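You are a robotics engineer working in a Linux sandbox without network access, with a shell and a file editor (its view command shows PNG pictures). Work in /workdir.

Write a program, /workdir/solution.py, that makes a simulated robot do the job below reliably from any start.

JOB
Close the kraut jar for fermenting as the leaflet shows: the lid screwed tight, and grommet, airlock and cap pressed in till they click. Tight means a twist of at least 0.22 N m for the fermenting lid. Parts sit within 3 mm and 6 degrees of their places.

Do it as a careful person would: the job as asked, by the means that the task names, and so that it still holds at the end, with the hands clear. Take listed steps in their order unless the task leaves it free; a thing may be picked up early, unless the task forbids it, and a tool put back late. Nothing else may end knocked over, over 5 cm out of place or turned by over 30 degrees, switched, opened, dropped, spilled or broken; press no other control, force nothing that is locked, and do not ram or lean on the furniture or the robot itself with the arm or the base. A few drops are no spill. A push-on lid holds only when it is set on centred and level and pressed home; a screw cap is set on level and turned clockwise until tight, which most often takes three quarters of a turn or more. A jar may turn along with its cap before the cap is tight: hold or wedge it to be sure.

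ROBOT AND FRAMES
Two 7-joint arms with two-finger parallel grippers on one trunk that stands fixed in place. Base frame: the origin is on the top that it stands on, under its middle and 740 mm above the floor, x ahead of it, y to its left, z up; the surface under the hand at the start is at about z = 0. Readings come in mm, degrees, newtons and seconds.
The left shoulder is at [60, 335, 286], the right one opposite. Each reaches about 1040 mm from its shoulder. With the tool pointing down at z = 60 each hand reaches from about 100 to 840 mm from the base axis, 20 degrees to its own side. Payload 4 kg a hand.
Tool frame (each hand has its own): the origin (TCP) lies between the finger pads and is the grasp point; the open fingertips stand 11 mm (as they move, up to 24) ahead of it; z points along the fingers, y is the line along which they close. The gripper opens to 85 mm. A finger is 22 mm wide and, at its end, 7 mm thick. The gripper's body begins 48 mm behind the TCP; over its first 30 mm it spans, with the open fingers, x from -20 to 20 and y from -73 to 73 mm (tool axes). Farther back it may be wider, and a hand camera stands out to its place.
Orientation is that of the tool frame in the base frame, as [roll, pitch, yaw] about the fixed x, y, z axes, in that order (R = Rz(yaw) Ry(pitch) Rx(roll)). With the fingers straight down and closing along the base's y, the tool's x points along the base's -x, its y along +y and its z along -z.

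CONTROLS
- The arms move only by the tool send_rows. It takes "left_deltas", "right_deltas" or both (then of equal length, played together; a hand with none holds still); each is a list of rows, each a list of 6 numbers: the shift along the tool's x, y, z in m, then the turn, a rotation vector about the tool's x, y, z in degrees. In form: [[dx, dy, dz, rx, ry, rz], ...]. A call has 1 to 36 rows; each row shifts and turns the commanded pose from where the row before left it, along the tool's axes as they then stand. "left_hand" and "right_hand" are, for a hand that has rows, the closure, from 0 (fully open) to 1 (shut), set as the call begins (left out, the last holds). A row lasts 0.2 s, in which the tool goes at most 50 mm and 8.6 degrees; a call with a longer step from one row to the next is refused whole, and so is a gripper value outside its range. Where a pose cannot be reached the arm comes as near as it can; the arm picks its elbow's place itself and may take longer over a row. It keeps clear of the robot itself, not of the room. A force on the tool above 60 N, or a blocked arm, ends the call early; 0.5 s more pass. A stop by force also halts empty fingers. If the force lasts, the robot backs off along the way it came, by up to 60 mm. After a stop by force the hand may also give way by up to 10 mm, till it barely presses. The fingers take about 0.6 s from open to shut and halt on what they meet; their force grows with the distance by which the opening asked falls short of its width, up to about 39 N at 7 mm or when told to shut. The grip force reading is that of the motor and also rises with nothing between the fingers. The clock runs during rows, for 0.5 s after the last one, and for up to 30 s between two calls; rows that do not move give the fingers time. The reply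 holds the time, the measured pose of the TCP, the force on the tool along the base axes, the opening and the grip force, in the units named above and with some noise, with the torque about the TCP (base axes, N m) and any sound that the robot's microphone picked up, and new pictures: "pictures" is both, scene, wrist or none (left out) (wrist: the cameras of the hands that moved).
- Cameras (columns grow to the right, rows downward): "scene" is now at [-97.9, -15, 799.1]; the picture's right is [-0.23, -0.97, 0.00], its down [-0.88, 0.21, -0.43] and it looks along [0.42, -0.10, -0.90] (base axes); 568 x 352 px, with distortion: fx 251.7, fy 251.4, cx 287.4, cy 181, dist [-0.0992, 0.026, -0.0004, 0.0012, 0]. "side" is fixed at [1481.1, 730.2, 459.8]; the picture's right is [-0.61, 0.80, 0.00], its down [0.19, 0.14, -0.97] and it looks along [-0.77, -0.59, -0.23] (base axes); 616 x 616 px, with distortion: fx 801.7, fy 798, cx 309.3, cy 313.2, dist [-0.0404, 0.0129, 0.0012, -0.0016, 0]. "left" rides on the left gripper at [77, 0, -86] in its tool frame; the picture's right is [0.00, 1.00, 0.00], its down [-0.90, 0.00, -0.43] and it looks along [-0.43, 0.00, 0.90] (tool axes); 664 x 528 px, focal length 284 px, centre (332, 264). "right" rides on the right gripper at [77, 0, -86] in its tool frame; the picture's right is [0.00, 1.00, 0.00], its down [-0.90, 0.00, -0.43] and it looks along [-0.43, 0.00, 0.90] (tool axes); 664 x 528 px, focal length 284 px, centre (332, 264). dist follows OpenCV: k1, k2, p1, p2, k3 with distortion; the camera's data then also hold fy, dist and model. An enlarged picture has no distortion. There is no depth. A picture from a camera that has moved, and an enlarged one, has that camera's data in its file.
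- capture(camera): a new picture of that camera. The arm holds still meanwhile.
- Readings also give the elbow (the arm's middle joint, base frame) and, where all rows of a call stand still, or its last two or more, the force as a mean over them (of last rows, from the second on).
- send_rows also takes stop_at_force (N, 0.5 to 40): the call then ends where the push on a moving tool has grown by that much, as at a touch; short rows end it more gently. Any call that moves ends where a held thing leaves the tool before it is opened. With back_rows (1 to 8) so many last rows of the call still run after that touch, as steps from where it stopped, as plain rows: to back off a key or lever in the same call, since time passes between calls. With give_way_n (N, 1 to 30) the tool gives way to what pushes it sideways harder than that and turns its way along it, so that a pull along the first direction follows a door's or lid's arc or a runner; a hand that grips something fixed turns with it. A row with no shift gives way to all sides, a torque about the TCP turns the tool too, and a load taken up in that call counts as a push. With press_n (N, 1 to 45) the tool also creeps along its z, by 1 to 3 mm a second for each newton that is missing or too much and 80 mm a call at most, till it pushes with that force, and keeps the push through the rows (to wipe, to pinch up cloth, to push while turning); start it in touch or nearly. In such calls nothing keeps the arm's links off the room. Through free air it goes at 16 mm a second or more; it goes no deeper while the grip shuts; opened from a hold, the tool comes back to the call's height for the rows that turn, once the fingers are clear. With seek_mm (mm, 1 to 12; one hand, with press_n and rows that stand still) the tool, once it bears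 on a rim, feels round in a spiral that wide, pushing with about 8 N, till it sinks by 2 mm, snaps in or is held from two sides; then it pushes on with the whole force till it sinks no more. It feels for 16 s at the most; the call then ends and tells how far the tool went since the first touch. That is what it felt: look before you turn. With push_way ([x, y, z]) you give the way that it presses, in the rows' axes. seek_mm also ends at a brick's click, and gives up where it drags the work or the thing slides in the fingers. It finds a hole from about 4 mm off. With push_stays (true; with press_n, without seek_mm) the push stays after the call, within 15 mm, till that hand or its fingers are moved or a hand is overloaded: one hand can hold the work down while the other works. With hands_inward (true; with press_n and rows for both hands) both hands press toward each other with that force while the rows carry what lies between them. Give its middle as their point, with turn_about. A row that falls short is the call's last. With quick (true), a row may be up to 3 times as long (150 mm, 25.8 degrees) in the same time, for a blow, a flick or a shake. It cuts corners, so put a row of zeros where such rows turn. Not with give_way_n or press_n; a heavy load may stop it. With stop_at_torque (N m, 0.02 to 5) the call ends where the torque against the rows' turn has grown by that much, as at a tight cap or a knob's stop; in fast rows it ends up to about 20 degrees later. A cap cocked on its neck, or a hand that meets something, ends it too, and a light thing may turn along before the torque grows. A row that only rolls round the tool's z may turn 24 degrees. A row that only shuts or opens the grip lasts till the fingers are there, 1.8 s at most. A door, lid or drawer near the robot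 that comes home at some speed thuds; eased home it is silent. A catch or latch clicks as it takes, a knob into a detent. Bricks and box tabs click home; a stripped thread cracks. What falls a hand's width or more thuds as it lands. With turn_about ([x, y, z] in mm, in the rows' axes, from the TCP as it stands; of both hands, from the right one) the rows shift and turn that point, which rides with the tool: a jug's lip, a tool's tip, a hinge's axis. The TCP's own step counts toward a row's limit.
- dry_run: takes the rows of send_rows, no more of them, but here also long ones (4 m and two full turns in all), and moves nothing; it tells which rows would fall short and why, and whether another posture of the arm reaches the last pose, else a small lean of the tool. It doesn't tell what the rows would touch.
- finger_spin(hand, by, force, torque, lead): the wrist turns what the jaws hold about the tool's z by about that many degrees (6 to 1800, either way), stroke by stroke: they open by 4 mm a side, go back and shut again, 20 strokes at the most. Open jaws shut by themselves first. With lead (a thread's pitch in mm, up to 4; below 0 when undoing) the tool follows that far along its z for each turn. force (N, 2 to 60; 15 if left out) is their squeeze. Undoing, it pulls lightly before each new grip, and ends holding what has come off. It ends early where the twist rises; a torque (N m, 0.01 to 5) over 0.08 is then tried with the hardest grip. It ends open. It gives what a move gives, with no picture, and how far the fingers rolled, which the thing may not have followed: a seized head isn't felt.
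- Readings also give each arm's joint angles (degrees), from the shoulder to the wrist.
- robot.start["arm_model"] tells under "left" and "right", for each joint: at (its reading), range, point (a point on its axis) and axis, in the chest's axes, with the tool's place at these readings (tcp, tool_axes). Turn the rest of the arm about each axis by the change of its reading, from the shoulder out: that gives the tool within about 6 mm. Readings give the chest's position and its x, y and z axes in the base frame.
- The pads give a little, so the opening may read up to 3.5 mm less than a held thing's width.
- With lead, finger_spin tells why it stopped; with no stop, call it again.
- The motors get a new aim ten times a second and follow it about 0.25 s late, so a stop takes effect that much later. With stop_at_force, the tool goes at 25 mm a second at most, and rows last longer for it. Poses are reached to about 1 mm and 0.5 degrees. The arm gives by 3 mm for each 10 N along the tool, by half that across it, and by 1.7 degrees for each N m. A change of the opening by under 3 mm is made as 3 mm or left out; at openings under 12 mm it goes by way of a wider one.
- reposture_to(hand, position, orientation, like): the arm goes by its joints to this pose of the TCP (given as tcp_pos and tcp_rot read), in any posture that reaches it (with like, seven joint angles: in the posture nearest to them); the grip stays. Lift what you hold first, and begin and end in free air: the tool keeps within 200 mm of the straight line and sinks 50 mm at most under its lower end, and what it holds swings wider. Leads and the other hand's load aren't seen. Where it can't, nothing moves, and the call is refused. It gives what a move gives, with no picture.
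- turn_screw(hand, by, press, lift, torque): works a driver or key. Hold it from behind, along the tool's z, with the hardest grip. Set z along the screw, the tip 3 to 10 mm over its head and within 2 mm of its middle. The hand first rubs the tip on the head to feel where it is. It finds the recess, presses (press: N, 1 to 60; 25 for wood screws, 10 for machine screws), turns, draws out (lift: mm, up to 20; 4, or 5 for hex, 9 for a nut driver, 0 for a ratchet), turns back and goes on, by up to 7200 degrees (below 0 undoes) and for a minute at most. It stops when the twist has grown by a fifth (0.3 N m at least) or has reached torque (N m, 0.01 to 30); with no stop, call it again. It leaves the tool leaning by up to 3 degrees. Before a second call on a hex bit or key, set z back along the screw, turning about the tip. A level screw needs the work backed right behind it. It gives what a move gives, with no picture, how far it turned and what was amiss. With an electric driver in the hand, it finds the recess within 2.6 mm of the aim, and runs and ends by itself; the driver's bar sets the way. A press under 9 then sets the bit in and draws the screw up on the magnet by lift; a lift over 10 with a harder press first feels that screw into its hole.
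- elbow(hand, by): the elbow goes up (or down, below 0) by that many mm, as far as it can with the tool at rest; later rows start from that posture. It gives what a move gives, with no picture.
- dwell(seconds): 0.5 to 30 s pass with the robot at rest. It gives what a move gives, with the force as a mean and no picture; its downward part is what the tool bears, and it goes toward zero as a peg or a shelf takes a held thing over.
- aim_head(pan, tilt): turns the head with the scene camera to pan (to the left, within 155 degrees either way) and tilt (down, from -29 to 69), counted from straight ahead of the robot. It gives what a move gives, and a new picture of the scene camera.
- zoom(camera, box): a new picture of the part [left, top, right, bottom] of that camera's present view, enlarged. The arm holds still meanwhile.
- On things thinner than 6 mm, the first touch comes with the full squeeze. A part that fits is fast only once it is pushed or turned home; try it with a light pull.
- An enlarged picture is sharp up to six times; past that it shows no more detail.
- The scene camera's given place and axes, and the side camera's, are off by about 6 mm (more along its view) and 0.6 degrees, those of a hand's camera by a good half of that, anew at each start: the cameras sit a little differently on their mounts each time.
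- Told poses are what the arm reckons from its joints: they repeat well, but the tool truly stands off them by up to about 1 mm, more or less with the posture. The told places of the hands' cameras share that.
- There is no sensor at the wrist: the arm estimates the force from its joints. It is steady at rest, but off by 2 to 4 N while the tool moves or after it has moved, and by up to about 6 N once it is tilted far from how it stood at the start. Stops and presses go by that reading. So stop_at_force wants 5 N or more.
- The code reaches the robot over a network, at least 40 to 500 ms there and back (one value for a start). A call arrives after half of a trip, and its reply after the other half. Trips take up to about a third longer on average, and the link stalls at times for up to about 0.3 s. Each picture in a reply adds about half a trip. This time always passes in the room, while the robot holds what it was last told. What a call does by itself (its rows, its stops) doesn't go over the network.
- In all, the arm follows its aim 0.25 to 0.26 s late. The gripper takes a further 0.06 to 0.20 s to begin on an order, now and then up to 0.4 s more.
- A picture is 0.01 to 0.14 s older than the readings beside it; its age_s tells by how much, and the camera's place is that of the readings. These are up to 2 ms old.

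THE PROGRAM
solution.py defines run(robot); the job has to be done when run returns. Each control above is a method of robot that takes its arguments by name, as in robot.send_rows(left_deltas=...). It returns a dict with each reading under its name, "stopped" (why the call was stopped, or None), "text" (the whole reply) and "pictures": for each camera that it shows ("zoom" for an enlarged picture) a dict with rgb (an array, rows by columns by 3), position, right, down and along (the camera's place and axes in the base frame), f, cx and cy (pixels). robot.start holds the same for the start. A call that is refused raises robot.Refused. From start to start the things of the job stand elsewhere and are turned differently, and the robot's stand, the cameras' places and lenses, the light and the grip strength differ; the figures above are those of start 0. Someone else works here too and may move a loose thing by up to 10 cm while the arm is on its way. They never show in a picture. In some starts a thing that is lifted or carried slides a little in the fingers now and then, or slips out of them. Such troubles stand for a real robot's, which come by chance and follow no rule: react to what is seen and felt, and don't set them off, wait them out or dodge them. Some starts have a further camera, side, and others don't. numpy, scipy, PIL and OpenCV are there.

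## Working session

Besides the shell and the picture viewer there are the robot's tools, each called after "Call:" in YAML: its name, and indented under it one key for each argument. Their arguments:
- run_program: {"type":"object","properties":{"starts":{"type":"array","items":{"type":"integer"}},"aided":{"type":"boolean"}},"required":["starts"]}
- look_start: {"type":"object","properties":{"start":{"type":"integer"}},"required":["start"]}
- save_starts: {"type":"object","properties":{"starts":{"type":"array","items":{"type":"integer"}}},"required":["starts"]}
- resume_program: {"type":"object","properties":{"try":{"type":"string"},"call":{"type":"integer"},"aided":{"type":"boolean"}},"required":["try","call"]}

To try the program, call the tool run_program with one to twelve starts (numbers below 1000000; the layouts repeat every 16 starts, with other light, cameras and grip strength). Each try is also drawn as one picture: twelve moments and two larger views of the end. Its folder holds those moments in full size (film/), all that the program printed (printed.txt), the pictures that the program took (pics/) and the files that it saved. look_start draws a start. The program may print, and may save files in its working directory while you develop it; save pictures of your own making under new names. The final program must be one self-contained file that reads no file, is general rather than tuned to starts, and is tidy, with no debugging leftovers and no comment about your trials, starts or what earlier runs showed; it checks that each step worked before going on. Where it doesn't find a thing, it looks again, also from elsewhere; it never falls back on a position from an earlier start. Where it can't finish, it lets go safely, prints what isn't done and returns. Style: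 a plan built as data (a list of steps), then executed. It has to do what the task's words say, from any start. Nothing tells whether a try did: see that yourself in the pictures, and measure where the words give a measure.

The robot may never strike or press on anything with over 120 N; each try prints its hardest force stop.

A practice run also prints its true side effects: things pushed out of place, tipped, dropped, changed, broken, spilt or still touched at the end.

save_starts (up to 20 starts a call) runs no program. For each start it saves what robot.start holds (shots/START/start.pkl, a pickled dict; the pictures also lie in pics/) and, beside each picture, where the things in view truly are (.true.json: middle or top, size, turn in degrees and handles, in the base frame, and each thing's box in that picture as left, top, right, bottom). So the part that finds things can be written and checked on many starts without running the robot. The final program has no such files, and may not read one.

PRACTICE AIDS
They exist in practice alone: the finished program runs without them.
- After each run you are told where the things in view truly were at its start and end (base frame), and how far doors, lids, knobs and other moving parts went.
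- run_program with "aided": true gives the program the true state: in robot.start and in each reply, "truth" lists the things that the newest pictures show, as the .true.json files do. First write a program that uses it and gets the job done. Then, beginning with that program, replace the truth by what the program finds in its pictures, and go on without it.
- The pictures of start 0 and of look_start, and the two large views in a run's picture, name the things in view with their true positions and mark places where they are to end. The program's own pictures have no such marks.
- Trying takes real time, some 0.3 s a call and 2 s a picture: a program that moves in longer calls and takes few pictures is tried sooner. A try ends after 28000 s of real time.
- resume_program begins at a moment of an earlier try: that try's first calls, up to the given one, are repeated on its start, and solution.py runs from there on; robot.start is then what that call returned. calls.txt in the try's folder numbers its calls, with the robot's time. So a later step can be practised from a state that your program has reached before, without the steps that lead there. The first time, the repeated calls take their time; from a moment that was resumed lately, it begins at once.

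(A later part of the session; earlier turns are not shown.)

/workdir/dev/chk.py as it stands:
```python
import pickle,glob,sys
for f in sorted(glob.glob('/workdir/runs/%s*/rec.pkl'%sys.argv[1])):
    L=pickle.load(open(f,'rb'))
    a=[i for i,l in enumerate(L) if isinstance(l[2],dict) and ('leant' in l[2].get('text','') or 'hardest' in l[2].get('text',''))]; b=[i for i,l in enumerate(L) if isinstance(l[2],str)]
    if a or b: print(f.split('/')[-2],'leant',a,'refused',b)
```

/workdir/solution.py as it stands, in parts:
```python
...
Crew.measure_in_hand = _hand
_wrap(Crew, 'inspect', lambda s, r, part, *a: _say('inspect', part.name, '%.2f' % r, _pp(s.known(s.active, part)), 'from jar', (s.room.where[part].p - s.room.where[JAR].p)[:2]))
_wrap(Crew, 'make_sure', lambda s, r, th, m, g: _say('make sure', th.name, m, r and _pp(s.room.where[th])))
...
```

Call:
run_program:
  starts: [166,170,176,177,178,179,180,181,182,183,184,185]
  aided: false

```text
start 166: the program ran to its end; ended at 807 s after 414 calls; force stops 0; side effects: none; picture: runs/069_start166/film.png
truly, at the start (base frame, mm): stemmed press plate middle [438.0, -156.0, 20.0], turned -120.0 degrees; stoneware weight middle [564.0, 8.0, 13.0], turned 100.0 degrees; lip seal middle [428.0, 220.0, 6.0], turned -47.0 degrees; airlock bell middle [119.0, 7.0, 16.0], turned 105.0 degrees; fermenting lid middle [799.0, -47.0, 19.0], turned 119.0 degrees; rubber grommet middle [128.0, 123.0, 10.0], turned 111.0 degrees; airlock cup middle [203.0, -110.0, 19.0], turned -168.0 degrees; airlock cap middle [199.0, 14.0, 7.0], turned 103.0 degrees; square kraut jar middle [438.0, -10.0, 68.0], turned 180.0 degrees; airlock block middle [278.0, -60.0, 12.0], turned 180.0 degrees
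truly, at the end (base frame, mm): stemmed press plate middle [438.0, -11.0, 105.0], turned -118.0 degrees; stoneware weight middle [438.0, -12.0, 102.0], turned 75.0 degrees; lip seal middle [438.0, -10.0, 132.0], turned -67.0 degrees; airlock bell middle [439.0, -11.0, 201.0], turned 78.0 degrees; fermenting lid middle [438.0, -10.0, 141.0], turned -44.0 degrees; rubber grommet middle [438.0, -10.0, 160.0], turned 68.0 degrees; airlock cup middle [438.0, -10.0, 185.0], turned -169.0 degrees; airlock cap middle [438.0, -10.0, 217.0], turned 53.0 degrees; airlock block middle [278.0, -60.0, 12.0], turned 180.0 degrees
lid: the lid left the fingers
cap: it stands on a rim
cap: it stands on a rim
the jar is closed
calls 415 robot t 806.5 cpu 58 heard [(186, 'thud'), (271, 'snap'), (316, 'snap'), (405, 'snap')]

start 170: the program ran to its end; ended at 1109 s after 490 calls; force stops 0; side effects: none; picture: runs/069_start170/film.png
truly, at the start (base frame, mm): stemmed press plate middle [719.0, 41.0, 20.0], turned 102.0 degrees; stoneware weight middle [455.0, 199.0, 13.0], turned -84.0 degrees; lip seal middle [383.0, -188.0, 6.0], turned 109.0 degrees; airlock bell middle [175.0, -31.0, 16.0], turned 90.0 degrees; fermenting lid middle [607.0, -126.0, 19.0], turned -14.0 degrees; rubber grommet middle [272.0, 116.0, 10.0], turned -62.0 degrees; airlock cup middle [362.0, 154.0, 19.0], turned -38.0 degrees; airlock cap middle [190.0, -145.0, 7.0], turned -159.0 degrees; square kraut jar middle [438.0, -10.0, 68.0], turned 180.0 degrees; airlock block middle [278.0, -60.0, 12.0], turned 180.0 degrees; fermenting jar leaflet middle [678.0, -340.0, 133.0], turned -178.0 degrees
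truly, at the end (base frame, mm): stemmed press plate middle [440.0, -11.0, 105.0], turned 88.0 degrees; stoneware weight middle [440.0, -11.0, 102.0], turned -77.0 degrees; lip seal middle [439.0, -10.0, 132.0], turned 80.0 degrees; airlock bell middle [439.0, -11.0, 201.0], turned 119.0 degrees; fermenting lid middle [438.0, -10.0, 141.0], turned -172.0 degrees; rubber grommet middle [438.0, -10.0, 160.0], turned -75.0 degrees; airlock cup middle [438.0, -10.0, 185.0], turned -157.0 degrees; airlock cap middle [438.0, -10.0, 217.0], turned -115.0 degrees; airlock block middle [278.0, -60.0, 12.0], turned 180.0 degrees
seal: it is not on the jar
cap: it stands on a rim
cap: it stands on a rim
the jar is closed
calls 491 robot t 1108.5 cpu 75 heard [(175, 'thud'), (346, 'snap'), (393, 'snap'), (481, 'snap')]

start 176: the program ran to its end; ended at 810 s after 373 calls; force stops 0; side effects: none; picture: runs/069_start176/film.png
truly, at the start (base frame, mm): stemmed press plate middle [653.0, 164.0, 20.0], turned -170.0 degrees; stoneware weight middle [666.0, -51.0, 13.0], turned -132.0 degrees; lip seal middle [470.0, -209.0, 6.0], turned 5.0 degrees; airlock bell middle [284.0, -23.0, 16.0], turned -47.0 degrees; fermenting lid middle [547.0, -61.0, 19.0], turned 113.0 degrees; rubber grommet middle [29.0, -151.0, 10.0], turned -166.0 degrees; airlock cup middle [479.0, 106.0, 19.0], turned 65.0 degrees; airlock cap middle [180.0, 49.0, 7.0], turned -87.0 degrees; square kraut jar middle [388.0, -60.0, 68.0], turned 180.0 degrees; fermenting jar leaflet middle [576.0, -380.0, 133.0], turned 177.0 degrees; airlock block middle [228.0, -110.0, 12.0], turned 180.0 degrees
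truly, at the end (base frame, mm): stemmed press plate middle [390.0, -60.0, 105.0], turned -172.0 degrees; stoneware weight middle [390.0, -61.0, 102.0], turned -124.0 degrees; lip seal middle [388.0, -60.0, 132.0], turned 81.0 degrees; airlock bell middle [387.0, -60.0, 201.0], turned -18.0 degrees; fermenting lid middle [388.0, -60.0, 141.0], turned -55.0 degrees; rubber grommet middle [388.0, -60.0, 160.0], turned -91.0 degrees; airlock cup middle [388.0, -60.0, 185.0], turned -174.0 degrees; airlock cap middle [388.0, -60.0, 217.0], turned -117.0 degrees; square kraut jar middle [388.0, -60.0, 68.0], turned 178.0 degrees; fermenting jar leaflet middle [576.0, -380.0, 133.0], turned 177.0 degrees; airlock block middle [228.0, -110.0, 12.0], turned 180.0 degrees
the jar is closed
calls 374 robot t 809.6 cpu 66 heard [(241, 'snap'), (295, 'snap'), (364, 'snap')]

start 177: the program ran to its end; ended at 704 s after 348 calls; force stops 0; side effects: none; picture: runs/069_start177/film.png
truly, at the start (base frame, mm): stemmed press plate middle [340.0, 56.0, 20.0], turned -13.0 degrees; stoneware weight middle [661.0, -137.0, 13.0], turned -99.0 degrees; lip seal middle [500.0, -100.0, 6.0], turned -97.0 degrees; airlock bell middle [422.0, -159.0, 16.0], turned -86.0 degrees; fermenting lid middle [543.0, 99.0, 19.0], turned -13.0 degrees; rubber grommet middle [190.0, -6.0, 10.0], turned -88.0 degrees; airlock cup middle [256.0, -43.0, 19.0], turned -64.0 degrees; airlock cap middle [110.0, 119.0, 7.0], turned -154.0 degrees; square kraut jar middle [388.0, -60.0, 68.0], turned 180.0 degrees; airlock block middle [228.0, -110.0, 12.0], turned 180.0 degrees; fermenting jar leaflet middle [646.0, -382.0, 133.0], turned -179.0 degrees
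truly, at the end (base frame, mm): stemmed press plate middle [387.0, -60.0, 105.0], turned -58.0 degrees; stoneware weight middle [387.0, -60.0, 102.0], turned -87.0 degrees; lip seal middle [388.0, -59.0, 132.0], turned -96.0 degrees; airlock bell middle [388.0, -61.0, 201.0], turned -42.0 degrees; fermenting lid middle [388.0, -60.0, 141.0], turned 145.0 degrees; rubber grommet middle [388.0, -60.0, 160.0], turned -75.0 degrees; airlock cup middle [388.0, -60.0, 185.0], turned 135.0 degrees; airlock cap middle [388.0, -60.0, 217.0], turned 161.0 degrees; square kraut jar middle [388.0, -60.0, 68.0], turned -180.0 degrees; airlock block middle [228.0, -110.0, 12.0], turned 180.0 degrees
cap: it stands on a rim
the jar is closed
calls 349 robot t 703.8 cpu 53 heard [(218, 'snap'), (263, 'snap'), (339, 'snap')]

start 178: the program ran to its end; ended at 891 s after 395 calls; force stops 0; side effects: none; picture: runs/069_start178/film.png
truly, at the start (base frame, mm): stemmed press plate middle [156.0, -2.0, 20.0], turned -41.0 degrees; stoneware weight middle [255.0, -212.0, 13.0], turned -164.0 degrees; lip seal middle [392.0, 104.0, 6.0], turned 79.0 degrees; airlock bell middle [363.0, -13.0, 16.0], turned 103.0 degrees; fermenting lid middle [167.0, 173.0, 19.0], turned -111.0 degrees; rubber grommet middle [614.0, -91.0, 10.0], turned 88.0 degrees; airlock cup middle [662.0, -370.0, 19.0], turned 147.0 degrees; airlock cap middle [516.0, -11.0, 7.0], turned -49.0 degrees; square kraut jar middle [404.0, -107.0, 68.0], turned -45.0 degrees; airlock block middle [553.0, -185.0, 12.0], turned -45.0 degrees; fermenting jar leaflet middle [447.0, 310.0, 133.0], turned -44.0 degrees
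truly, at the end (base frame, mm): stemmed press plate middle [405.0, -106.0, 105.0], turned -84.0 degrees; stoneware weight middle [405.0, -106.0, 102.0], turned -135.0 degrees; lip seal middle [405.0, -108.0, 132.0], turned 66.0 degrees; airlock bell middle [404.0, -108.0, 201.0], turned 76.0 degrees; fermenting lid middle [404.0, -108.0, 141.0], turned 19.0 degrees; rubber grommet middle [404.0, -108.0, 160.0], turned 87.0 degrees; airlock cup middle [404.0, -108.0, 185.0], turned 156.0 degrees; airlock cap middle [404.0, -108.0, 217.0], turned -46.0 degrees; fermenting jar leaflet middle [447.0, 310.0, 133.0], turned -44.0 degrees; square kraut jar middle [404.0, -108.0, 68.0], turned -44.0 degrees
the jar is closed
calls 396 robot t 890.5 cpu 63 heard [(263, 'snap'), (317, 'snap'), (386, 'snap')]

start 179: the program ran to its end; ended at 824 s after 418 calls; force stops 0; side effects: none; picture: runs/069_start179/film.png
truly, at the start (base frame, mm): stemmed press plate middle [224.0, 75.0, 20.0], turned -64.0 degrees; stoneware weight middle [133.0, -157.0, 13.0], turned -95.0 degrees; lip seal middle [411.0, 117.0, 6.0], turned -28.0 degrees; airlock bell middle [239.0, -255.0, 16.0], turned -85.0 degrees; fermenting lid middle [192.0, 248.0, 19.0], turned -20.0 degrees; rubber grommet middle [239.0, -115.0, 10.0], turned -17.0 degrees; airlock cup middle [492.0, -292.0, 19.0], turned 146.0 degrees; airlock cap middle [687.0, -162.0, 7.0], turned -137.0 degrees; airlock block middle [482.0, -115.0, 12.0], turned -45.0 degrees; square kraut jar middle [334.0, -37.0, 68.0], turned -45.0 degrees; fermenting jar leaflet middle [432.0, 339.0, 133.0], turned -46.0 degrees
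truly, at the end (base frame, mm): stemmed press plate middle [333.0, -37.0, 105.0], turned -79.0 degrees; stoneware weight middle [334.0, -37.0, 102.0], turned -90.0 degrees; lip seal middle [333.0, -37.0, 132.0], turned -48.0 degrees; airlock bell middle [333.0, -38.0, 201.0], turned -22.0 degrees; fermenting lid middle [334.0, -37.0, 141.0], turned 124.0 degrees; rubber grommet middle [334.0, -37.0, 160.0], turned 15.0 degrees; airlock cup middle [334.0, -37.0, 185.0], turned -69.0 degrees; airlock cap middle [334.0, -37.0, 217.0], turned -123.0 degrees; fermenting jar leaflet middle [432.0, 339.0, 133.0], turned -46.0 degrees; square kraut jar middle [334.0, -37.0, 68.0], turned -45.0 degrees
plate: the fingers shut to 0 mm and not on the plate
plate: it is no longer where it was
seal: the seal left the fingers
cap: it stands on a rim
cap: it stands on a rim
the jar is closed
calls 419 robot t 824.1 cpu 73 heard [(267, 'snap'), (317, 'snap'), (409, 'snap')]

start 180: the program ran to its end; ended at 801 s after 361 calls; force stops 0; side effects: none; picture: runs/069_start180/film.png
truly, at the start (base frame, mm): stemmed press plate middle [537.0, 110.0, 20.0], turned -8.0 degrees; stoneware weight middle [622.0, 31.0, 13.0], turned 27.0 degrees; lip seal middle [630.0, -179.0, 6.0], turned -48.0 degrees; airlock bell middle [426.0, 138.0, 16.0], turned 64.0 degrees; fermenting lid middle [802.0, -106.0, 19.0], turned 118.0 degrees; rubber grommet middle [320.0, -18.0, 10.0], turned 119.0 degrees; airlock cup middle [384.0, -180.0, 19.0], turned -20.0 degrees; airlock cap middle [151.0, -4.0, 7.0], turned 41.0 degrees; fermenting jar leaflet middle [660.0, -374.0, 133.0], turned -179.0 degrees; square kraut jar middle [438.0, -60.0, 68.0], turned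 180.0 degrees; airlock block middle [278.0, -110.0, 12.0], turned 180.0 degrees
truly, at the end (base frame, mm): stemmed press plate middle [438.0, -60.0, 105.0], turned -22.0 degrees; stoneware weight middle [438.0, -60.0, 102.0], turned 11.0 degrees; lip seal middle [438.0, -60.0, 132.0], turned -19.0 degrees; airlock bell middle [438.0, -60.0, 201.0], turned 52.0 degrees; fermenting lid middle [438.0, -60.0, 141.0], turned -53.0 degrees; rubber grommet middle [438.0, -60.0, 160.0], turned 118.0 degrees; airlock cup middle [438.0, -60.0, 185.0], turned 156.0 degrees; airlock cap middle [438.0, -60.0, 217.0], turned -3.0 degrees; airlock block middle [278.0, -110.0, 12.0], turned 180.0 degrees; square kraut jar middle [438.0, -60.0, 68.0], turned -179.0 degrees
cap: it stands on a rim
the jar is closed
calls 362 robot t 800.7 cpu 60 heard [(221, 'snap'), (273, 'snap'), (352, 'snap')]

start 181: the program ran to its end; ended at 871 s after 398 calls; force stops 0; side effects: none; picture: runs/069_start181/film.png
truly, at the start (base frame, mm): stemmed press plate middle [316.0, 97.0, 20.0], turned -103.0 degrees; stoneware weight middle [493.0, 101.0, 13.0], turned 75.0 degrees; lip seal middle [599.0, 67.0, 6.0], turned -40.0 degrees; airlock bell middle [412.0, 110.0, 16.0], turned 94.0 degrees; fermenting lid middle [450.0, -139.0, 19.0], turned 45.0 degrees; rubber grommet middle [180.0, -247.0, 10.0], turned -168.0 degrees; airlock cup middle [194.0, -179.0, 19.0], turned 163.0 degrees; airlock cap middle [151.0, -39.0, 7.0], turned -82.0 degrees; square kraut jar middle [438.0, -10.0, 68.0], turned 180.0 degrees; fermenting jar leaflet middle [641.0, -329.0, 133.0], turned 180.0 degrees; airlock block middle [263.0, -88.0, 12.0], turned 162.0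 degrees
truly, at the end (base frame, mm): stemmed press plate middle [439.0, -11.0, 105.0], turned -134.0 degrees; stoneware weight middle [439.0, -12.0, 102.0], turned 73.0 degrees; lip seal middle [438.0, -11.0, 132.0], turned -45.0 degrees; airlock bell middle [438.0, -10.0, 201.0], turned 87.0 degrees; fermenting lid middle [438.0, -10.0, 141.0], turned -103.0 degrees; rubber grommet middle [438.0, -10.0, 160.0], turned -140.0 degrees; airlock cup middle [438.0, -10.0, 185.0], turned -93.0 degrees; airlock cap middle [438.0, -10.0, 217.0], turned -47.0 degrees; airlock block middle [263.0, -88.0, 12.0], turned 162.0 degrees
seal: the seal left the fingers
lid: the lid left the fingers
cap: it stands on a rim
the jar is closed
calls 399 robot t 871.2 cpu 71 heard [(259, 'snap'), (311, 'snap'), (389, 'snap')]

start 182: the program ran to its end; ended at 762 s after 367 calls; force stops 0; side effects: none; picture: runs/069_start182/film.png
truly, at the start (base frame, mm): stemmed press plate middle [438.0, -156.0, 20.0], turned -120.0 degrees; stoneware weight middle [564.0, 8.0, 13.0], turned 100.0 degrees; lip seal middle [428.0, 220.0, 6.0], turned -47.0 degrees; airlock bell middle [119.0, 7.0, 16.0], turned 105.0 degrees; fermenting lid middle [799.0, -47.0, 19.0], turned 119.0 degrees; rubber grommet middle [128.0, 123.0, 10.0], turned 111.0 degrees; airlock cup middle [203.0, -110.0, 19.0], turned -168.0 degrees; airlock cap middle [199.0, 14.0, 7.0], turned 103.0 degrees; fermenting jar leaflet middle [731.0, -267.0, 133.0], turned 170.0 degrees; square kraut jar middle [438.0, -10.0, 68.0], turned 180.0 degrees; airlock block middle [278.0, -60.0, 12.0], turned 180.0 degrees
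truly, at the end (base frame, mm): stemmed press plate middle [437.0, -11.0, 105.0], turned -119.0 degrees; stoneware weight middle [437.0, -12.0, 102.0], turned 90.0 degrees; lip seal middle [437.0, -10.0, 132.0], turned -61.0 degrees; airlock bell middle [438.0, -10.0, 201.0], turned 75.0 degrees; fermenting lid middle [438.0, -10.0, 141.0], turned -54.0 degrees; rubber grommet middle [438.0, -10.0, 160.0], turned 69.0 degrees; airlock cup middle [438.0, -10.0, 185.0], turned -168.0 degrees; airlock cap middle [438.0, -10.0, 217.0], turned 43.0 degrees
the jar is closed
calls 368 robot t 761.6 cpu 58 heard [(243, 'snap'), (292, 'snap'), (358, 'snap')]

start 183: the program ran to its end; ended at 742 s after 342 calls; force stops 0; side effects: none; picture: runs/069_start183/film.png
truly, at the start (base frame, mm): stemmed press plate middle [478.0, 188.0, 20.0], turned 165.0 degrees; stoneware weight middle [448.0, 100.0, 13.0], turned 160.0 degrees; lip seal middle [556.0, -165.0, 6.0], turned -84.0 degrees; airlock bell middle [412.0, -116.0, 16.0], turned -3.0 degrees; fermenting lid middle [698.0, -13.0, 19.0], turned 40.0 degrees; rubber grommet middle [360.0, -213.0, 10.0], turned 0.0 degrees; airlock cup middle [163.0, -17.0, 19.0], turned -70.0 degrees; airlock cap middle [353.0, 133.0, 7.0], turned -91.0 degrees; square kraut jar middle [438.0, -10.0, 68.0], turned 180.0 degrees; airlock block middle [278.0, -60.0, 12.0], turned 180.0 degrees; fermenting jar leaflet middle [627.0, -342.0, 133.0], turned -180.0 degrees
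truly, at the end (base frame, mm): stemmed press plate middle [439.0, -9.0, 105.0], turned 152.0 degrees; stoneware weight middle [439.0, -9.0, 102.0], turned 137.0 degrees; lip seal middle [438.0, -10.0, 132.0], turned -52.0 degrees; airlock bell middle [439.0, -11.0, 201.0], turned 28.0 degrees; fermenting lid middle [438.0, -10.0, 141.0], turned -130.0 degrees; rubber grommet middle [438.0, -10.0, 160.0], turned 30.0 degrees; airlock cup middle [438.0, -10.0, 185.0], turned -164.0 degrees; airlock cap middle [438.0, -10.0, 217.0], turned -106.0 degrees; airlock block middle [278.0, -60.0, 12.0], turned 180.0 degrees
the jar is closed
calls 343 robot t 741.5 cpu 59 heard [(220, 'snap'), (268, 'snap'), (333, 'snap')]

start 184: the program ran to its end; ended at 850 s after 353 calls; force stops 0; side effects: none; picture: runs/069_start184/film.png
truly, at the start (base frame, mm): stemmed press plate middle [463.0, 46.0, 20.0], turned -153.0 degrees; stoneware weight middle [512.0, -49.0, 13.0], turned 139.0 degrees; lip seal middle [656.0, 103.0, 6.0], turned -82.0 degrees; airlock bell middle [483.0, -127.0, 16.0], turned -52.0 degrees; fermenting lid middle [738.0, -147.0, 19.0], turned 36.0 degrees; rubber grommet middle [227.0, 30.0, 10.0], turned -104.0 degrees; airlock cup middle [400.0, 151.0, 19.0], turned -99.0 degrees; airlock cap middle [125.0, -40.0, 7.0], turned 16.0 degrees; square kraut jar middle [388.0, -60.0, 68.0], turned 180.0 degrees; airlock block middle [228.0, -110.0, 12.0], turned 180.0 degrees; fermenting jar leaflet middle [630.0, -360.0, 133.0], turned 179.0 degrees
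truly, at the end (base frame, mm): stemmed press plate middle [388.0, -62.0, 105.0], turned -138.0 degrees; stoneware weight middle [388.0, -62.0, 102.0], turned 90.0 degrees; lip seal middle [388.0, -61.0, 132.0], turned -110.0 degrees; airlock bell middle [389.0, -60.0, 201.0], turned -34.0 degrees; fermenting lid middle [388.0, -61.0, 141.0], turned -121.0 degrees; rubber grommet middle [388.0, -61.0, 160.0], turned -135.0 degrees; airlock cup middle [388.0, -61.0, 185.0], turned -171.0 degrees; airlock cap middle [388.0, -61.0, 217.0], turned 47.0 degrees; square kraut jar middle [388.0, -61.0, 68.0], turned -180.0 degrees; airlock block middle [228.0, -110.0, 12.0], turned 180.0 degrees
cap: it stands on a rim
the jar is closed
calls 354 robot t 849.3 cpu 54 heard [(222, 'snap'), (268, 'snap'), (344, 'snap')]

start 185: the program ran to its end; ended at 858 s after 376 calls; force stops 0; side effects: none; picture: runs/069_start185/film.png
truly, at the start (base frame, mm): stemmed press plate middle [632.0, 79.0, 20.0], turned 158.0 degrees; stoneware weight middle [712.0, -92.0, 13.0], turned -164.0 degrees; lip seal middle [604.0, -54.0, 6.0], turned -88.0 degrees; airlock bell middle [238.0, -182.0, 16.0], turned 145.0 degrees; fermenting lid middle [840.0, -4.0, 19.0], turned -99.0 degrees; rubber grommet middle [519.0, -78.0, 10.0], turned 151.0 degrees; airlock cup middle [221.0, 39.0, 19.0], turned 109.0 degrees; airlock cap middle [219.0, -250.0, 7.0], turned -19.0 degrees; square kraut jar middle [438.0, -10.0, 68.0], turned 180.0 degrees; fermenting jar leaflet middle [636.0, -306.0, 133.0], turned 175.0 degrees; airlock block middle [278.0, -60.0, 12.0], turned 180.0 degrees
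truly, at the end (base frame, mm): stemmed press plate middle [438.0, -10.0, 105.0], turned 143.0 degrees; stoneware weight middle [438.0, -10.0, 102.0], turned -134.0 degrees; lip seal middle [438.0, -10.0, 132.0], turned -74.0 degrees; airlock bell middle [437.0, -8.0, 201.0], turned 172.0 degrees; fermenting lid middle [438.0, -10.0, 141.0], turned 90.0 degrees; rubber grommet middle [438.0, -10.0, 160.0], turned 165.0 degrees; airlock cup middle [438.0, -10.0, 185.0], turned 165.0 degrees; airlock cap middle [438.0, -10.0, 217.0], turned 11.0 degrees; airlock block middle [278.0, -60.0, 12.0], turned 180.0 degrees
the jar is closed
calls 377 robot t 857.7 cpu 58 heard [(250, 'snap'), (294, 'snap'), (367, 'snap')]
```

```bash
cd /workdir
python dev/chk.py 069; for d in runs/069*; do echo "== ${d: -3}"; grep -h "inspect plate\|inspect weight\|finger_spin" $d/trace.txt | sed 's/tilt [0-9.]* //; s/the twist.*//' | awk '{$2="";print}' | cut -c1-95 | tr '\n' '|' | sed 's/inspect //g; s/from jar//g; s/  */ /g'; echo; done
```

```text
== 166
#69 plate 0.87 [440.4 -11. 84.5] [ 1.3 -0.7]|#80 plate 0.90 [440.1 -10.8 84.3] [ 1. -0.5]|#105 weight 0.80 [436.8 -5.5 88.5] [-2.4 4.8]|#110 plate 0.88 [437.4 -5.8 84.5] [-1.7 4.5]|#121 plate 0.81 [439.1 -11.9 84.3] [ 0. -1.6]|#132 plate 0.85 [439.2 -11. 84.5] [ 0.1 -0.7]|#176 plate 0.82 [439.1 -11. 84.5] [ 0. -0.7]|#229 [437.8, -10.8, 171.8] F [0.7, 0.1, -1.0] gap 68.0 90.0|#232 [437.4, -10.4, 167.0] F [1.3, -1.3, -1.0] gap 68.0 442.0|
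== 170
#67 plate 0.64 [441.2 -9.9 85.7] [ 0.7 -0.5]|#92 weight 0.63 [440.8 -9.8 89.2] [ 0.3 -0.4]|#97 plate 0.63 [441.2 -9.8 85.7] [ 0.7 -0.3]|#108 plate 0.63 [441.8 -10. 85.5] [ 1.3 -0.6]|#119 plate 0.63 [442.8 -10.7 85.4] [ 2.3 -1.3]|#130 plate 0.57 [441.8 -10.1 86.2] [ 1.3 -0.7]|#141 plate 0.63 [441.9 -10.1 86.3] [ 1.4 -0.6]|#250 plate 0.65 [440.1 -9.2 134.5] [-0.4 0.2]|#261 plate 0.61 [442.4 -10.4 85.5] [ 1.9 -1. ]|#272 plate 0.67 [442.1 -9.7 86.3] [ 1.5 -0.3]|#303 [438.7, -10.4, 171.9] F [-1.5, 2.5, -0.9] gap 68.0 90.0|#306 [438.3, -8.7, 167.1] F [-0.5, 1.1, 1.0] gap 67.6 448.0|
== 176
#76 plate 0.74 [390. -62.7 85. ] [ 0.5 -1. ]|#102 weight 0.71 [387.7 -62.8 89. ] [-1.8 -1.5]|#107 plate 0.72 [387.3 -61.9 85.2] [-2.2 -0.6]|#118 plate 0.76 [390.5 -61. 84.7] [1. 0.2]|#162 plate 0.69 [390.2 -61.1 84.8] [0.7 0.1]|#193 [388.6, -60.8, 173.4] F [1.4, -0.9, 1.4] gap 67.7 90.0|#196 [388.5, -60.7, 169.9] F [0.6, 0.2, 1.2] gap 67.7 458.0|
== 177
#71 plate 0.85 [387.3 -60.7 84.5] [-0. -0.4]|#96 weight 0.92 [387.1 -60.8 88.2] [-0.2 -0.4]|#101 plate 0.85 [387.2 -60.8 84.7] [-0.1 -0.4]|#145 plate 0.80 [387.3 -60.7 84.5] [ 0. -0.3]|#176 [388.5, -59.2, 172.4] F [-2.3, -1.4, -1.7] gap 68.1 90.0|#179 [389.0, -59.9, 167.9] F [-1.0, 0.6, 0.1] gap 68.9 442.0|
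== 178
#74 plate 0.79 [ 405.1 -107. 85.2] [ 0.5 -1.1]|#85 plate 0.78 [ 404.1 -105. 85.5] [-0.5 0.8]|#112 weight 0.71 [ 401.6 -111.8 88.6] [-3. -5.9]|#117 plate 0.91 [ 401.9 -110.7 85. ] [-2.7 -4.9]|#129 plate 0.74 [ 404.9 -104.7 84.9] [0.3 1.1]|#142 plate 0.72 [ 404.9 -104.6 84.6] [0.3 1.3]|#186 plate 0.69 [ 405.2 -105.3 84.2] [0.6 0.5]|#220 [404.5, -107.4, 172.3] F [-0.1, 0.3, 0.2] gap 68.0 90.0|#223 [404.6, -106.1, 166.7] F [0.6, 0.7, -0.6] gap 68.8 452.0|
== 179
#95 plate 0.69 [333.3 -35.7 83.8] [ 0.3 -0.2]|#121 weight 0.88 [335.3 -35.9 87.6] [0.5 0.3]|#126 plate 0.84 [334.8 -35.7 84.1] [0. 0.5]|#191 plate 0.79 [333.3 -35.5 84.1] [0.3 0. ]|#221 [333.3, -36.1, 171.6] F [-0.3, 1.0, 0.6] gap 67.9 90.0|#224 [333.3, -35.8, 166.5] F [-0.1, 0.6, -1.3] gap 68.8 451.0|
== 180
#72 plate 0.92 [439.6 -59.2 85.1] [0.5 0.5]|#97 weight 0.92 [439.3 -60. 89.1] [ 0.2 -0.3]|#102 plate 0.89 [439.6 -59.6 85.9] [0.5 0.2]|#146 plate 0.79 [438.4 -59.7 84.9] [0.4 0.1]|#176 [438.1, -59.9, 172.3] F [0.0, -1.0, 1.3] gap 67.6 90.0|#179 [437.8, -60.6, 167.0] F [-0.3, 0.0, 0.4] gap 67.9 442.0|
== 181
#67 plate 0.86 [438.3 -10.8 85. ] [-0.5 -0.3]|#92 weight 0.94 [439.3 -11.4 88.3] [ 0.6 -1. ]|#97 plate 0.81 [438.9 -11.1 84.6] [ 0.2 -0.6]|#161 plate 0.76 [438.8 -11.8 83.8] [ 0.2 -0.7]|#214 [438.7, -11.1, 172.0] F [0.3, 0.2, 0.8] gap 67.9 90.0|#217 [438.4, -9.8, 167.3] F [0.8, 0.9, 0.1] gap 68.9 442.0|
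== 182
#69 plate 0.85 [436.7 -11.1 84. ] [-0. -0.4]|#94 weight 0.64 [439.7 -7. 87.5] [3. 3.7]|#99 plate 0.72 [438.9 -7.9 83.3] [2.2 2.9]|#110 plate 0.75 [436.3 -11.8 83.3] [-0.5 -1.1]|#121 plate 0.87 [435.9 -11.8 83.8] [-0.8 -1.1]|#165 plate 0.62 [435.8 -11.4 84.4] [-0.9 -0.7]|#197 [437.5, -9.9, 172.8] F [1.3, -0.4, 0.2] gap 68.0 90.0|#200 [437.4, -9.3, 168.0] F [0.5, -0.9, -0.4] gap 68.8 442.0|
== 183
#71 plate 0.91 [438.8 -10.8 85.1] [0.1 0.3]|#96 weight 0.90 [439.2 -9.7 88.4] [0.5 1.4]|#101 plate 0.87 [439. -10.6 85.2] [0.3 0.5]|#145 plate 0.74 [438.8 -9. 84.2] [0.1 0.8]|#176 [438.3, -10.0, 172.2] F [2.6, -0.9, -0.4] gap 67.5 90.0|#179 [437.5, -9.7, 166.9] F [1.8, -2.1, -0.8] gap 68.0 441.0|
== 184
#71 plate 0.83 [386.8 -61.1 84.2] [ 0.2 -0.9]|#96 weight 0.75 [386.1 -61.7 87.7] [-0.5 -1.4]|#101 plate 0.74 [387. -61. 84.2] [ 0.4 -0.8]|#144 plate 0.86 [386.8 -60.9 84.5] [ 0.2 -0.7]|#175 [388.2, -60.0, 172.2] F [2.8, -0.9, 0.2] gap 67.8 90.0|#178 [388.2, -59.8, 166.0] F [0.4, -0.8, 0.5] gap 68.8 452.0|
== 185
#72 plate 0.89 [437.4 -10.1 85.2] [ 0.9 -0.1]|#98 weight 0.74 [441.1 -10.7 89.2] [ 2.6 -0.3]|#103 plate 0.77 [441.3 -10.6 85.8] [ 2.8 -0.2]|#114 plate 0.83 [438.5 -10.7 85.6] [-0.1 -0.3]|#158 plate 0.79 [438.6 -10.7 85.5] [ 0. -0.2]|#207 [437.7, -9.2, 172.8] F [2.2, 0.6, 0.7] gap 67.9 90.0|#210 [438.3, -9.6, 169.0] F [1.9, 1.3, 1.1] gap 68.2 432.0|
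```

```bash
cd /workdir; ls dev; wc -l dev/p*.py solution.py; cat dev/build.sh
```

```text
base.py
build.sh
cal01.pkl
calls.py
chk.py
draw.py
e1.py
e2.py
e3.py
e4.py
e4h.py
e5.py
ed.py
gaps.py
good047
good060
hdr.py
log_jar0.pkl
log_parts0.pkl
mkprobe.py
mont.py
p0_head.py
p1_geom.py
p2_shapes.py
p2b_parts.py
p3_view.py
p4_find.py
p5_arm.py
p6_room.py
p7_crew.py
p8_job.py
pics.py
probe_head.py
probe_spin.py
refs.py
replay.py
show.py
t1.py
t10.py
t11.py
t12.py
t13.py
t14.py
t15.py
t16.py
t17.py
t2.py
t3.py
t4.py
t5.py
t6.py
t7.py
t8.py
t9.py
trace.py
util.py
views.py
wide0.pkl
wide1.pkl
wide18.pkl
wide20.pkl
wide35.pkl
wide9.pkl
    18 dev/p0_head.py
    88 dev/p1_geom.py
   141 dev/p2_shapes.py
    56 dev/p2b_parts.py
   258 dev/p3_view.py
   262 dev/p4_find.py
   209 dev/p5_arm.py
   283 dev/p6_room.py
   266 dev/p7_crew.py
   395 dev/p8_job.py
     6 dev/pics.py
    19 dev/probe_head.py
    16 dev/probe_spin.py
  2041 solution.py
  4058 total
#!/bin/sh
# usage: build.sh [dev]
cd /workdir/dev
cat p0_head.py p1_geom.py p2_shapes.py p2b_parts.py p3_view.py p4_find.py p5_arm.py p6_room.py p7_crew.py p8_job.py > /workdir/solution.py
[ "$1" = dev ] && cat trace.py >> /workdir/solution.py
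python -m py_compile /workdir/solution.py && wc -l /workdir/solution.py
```

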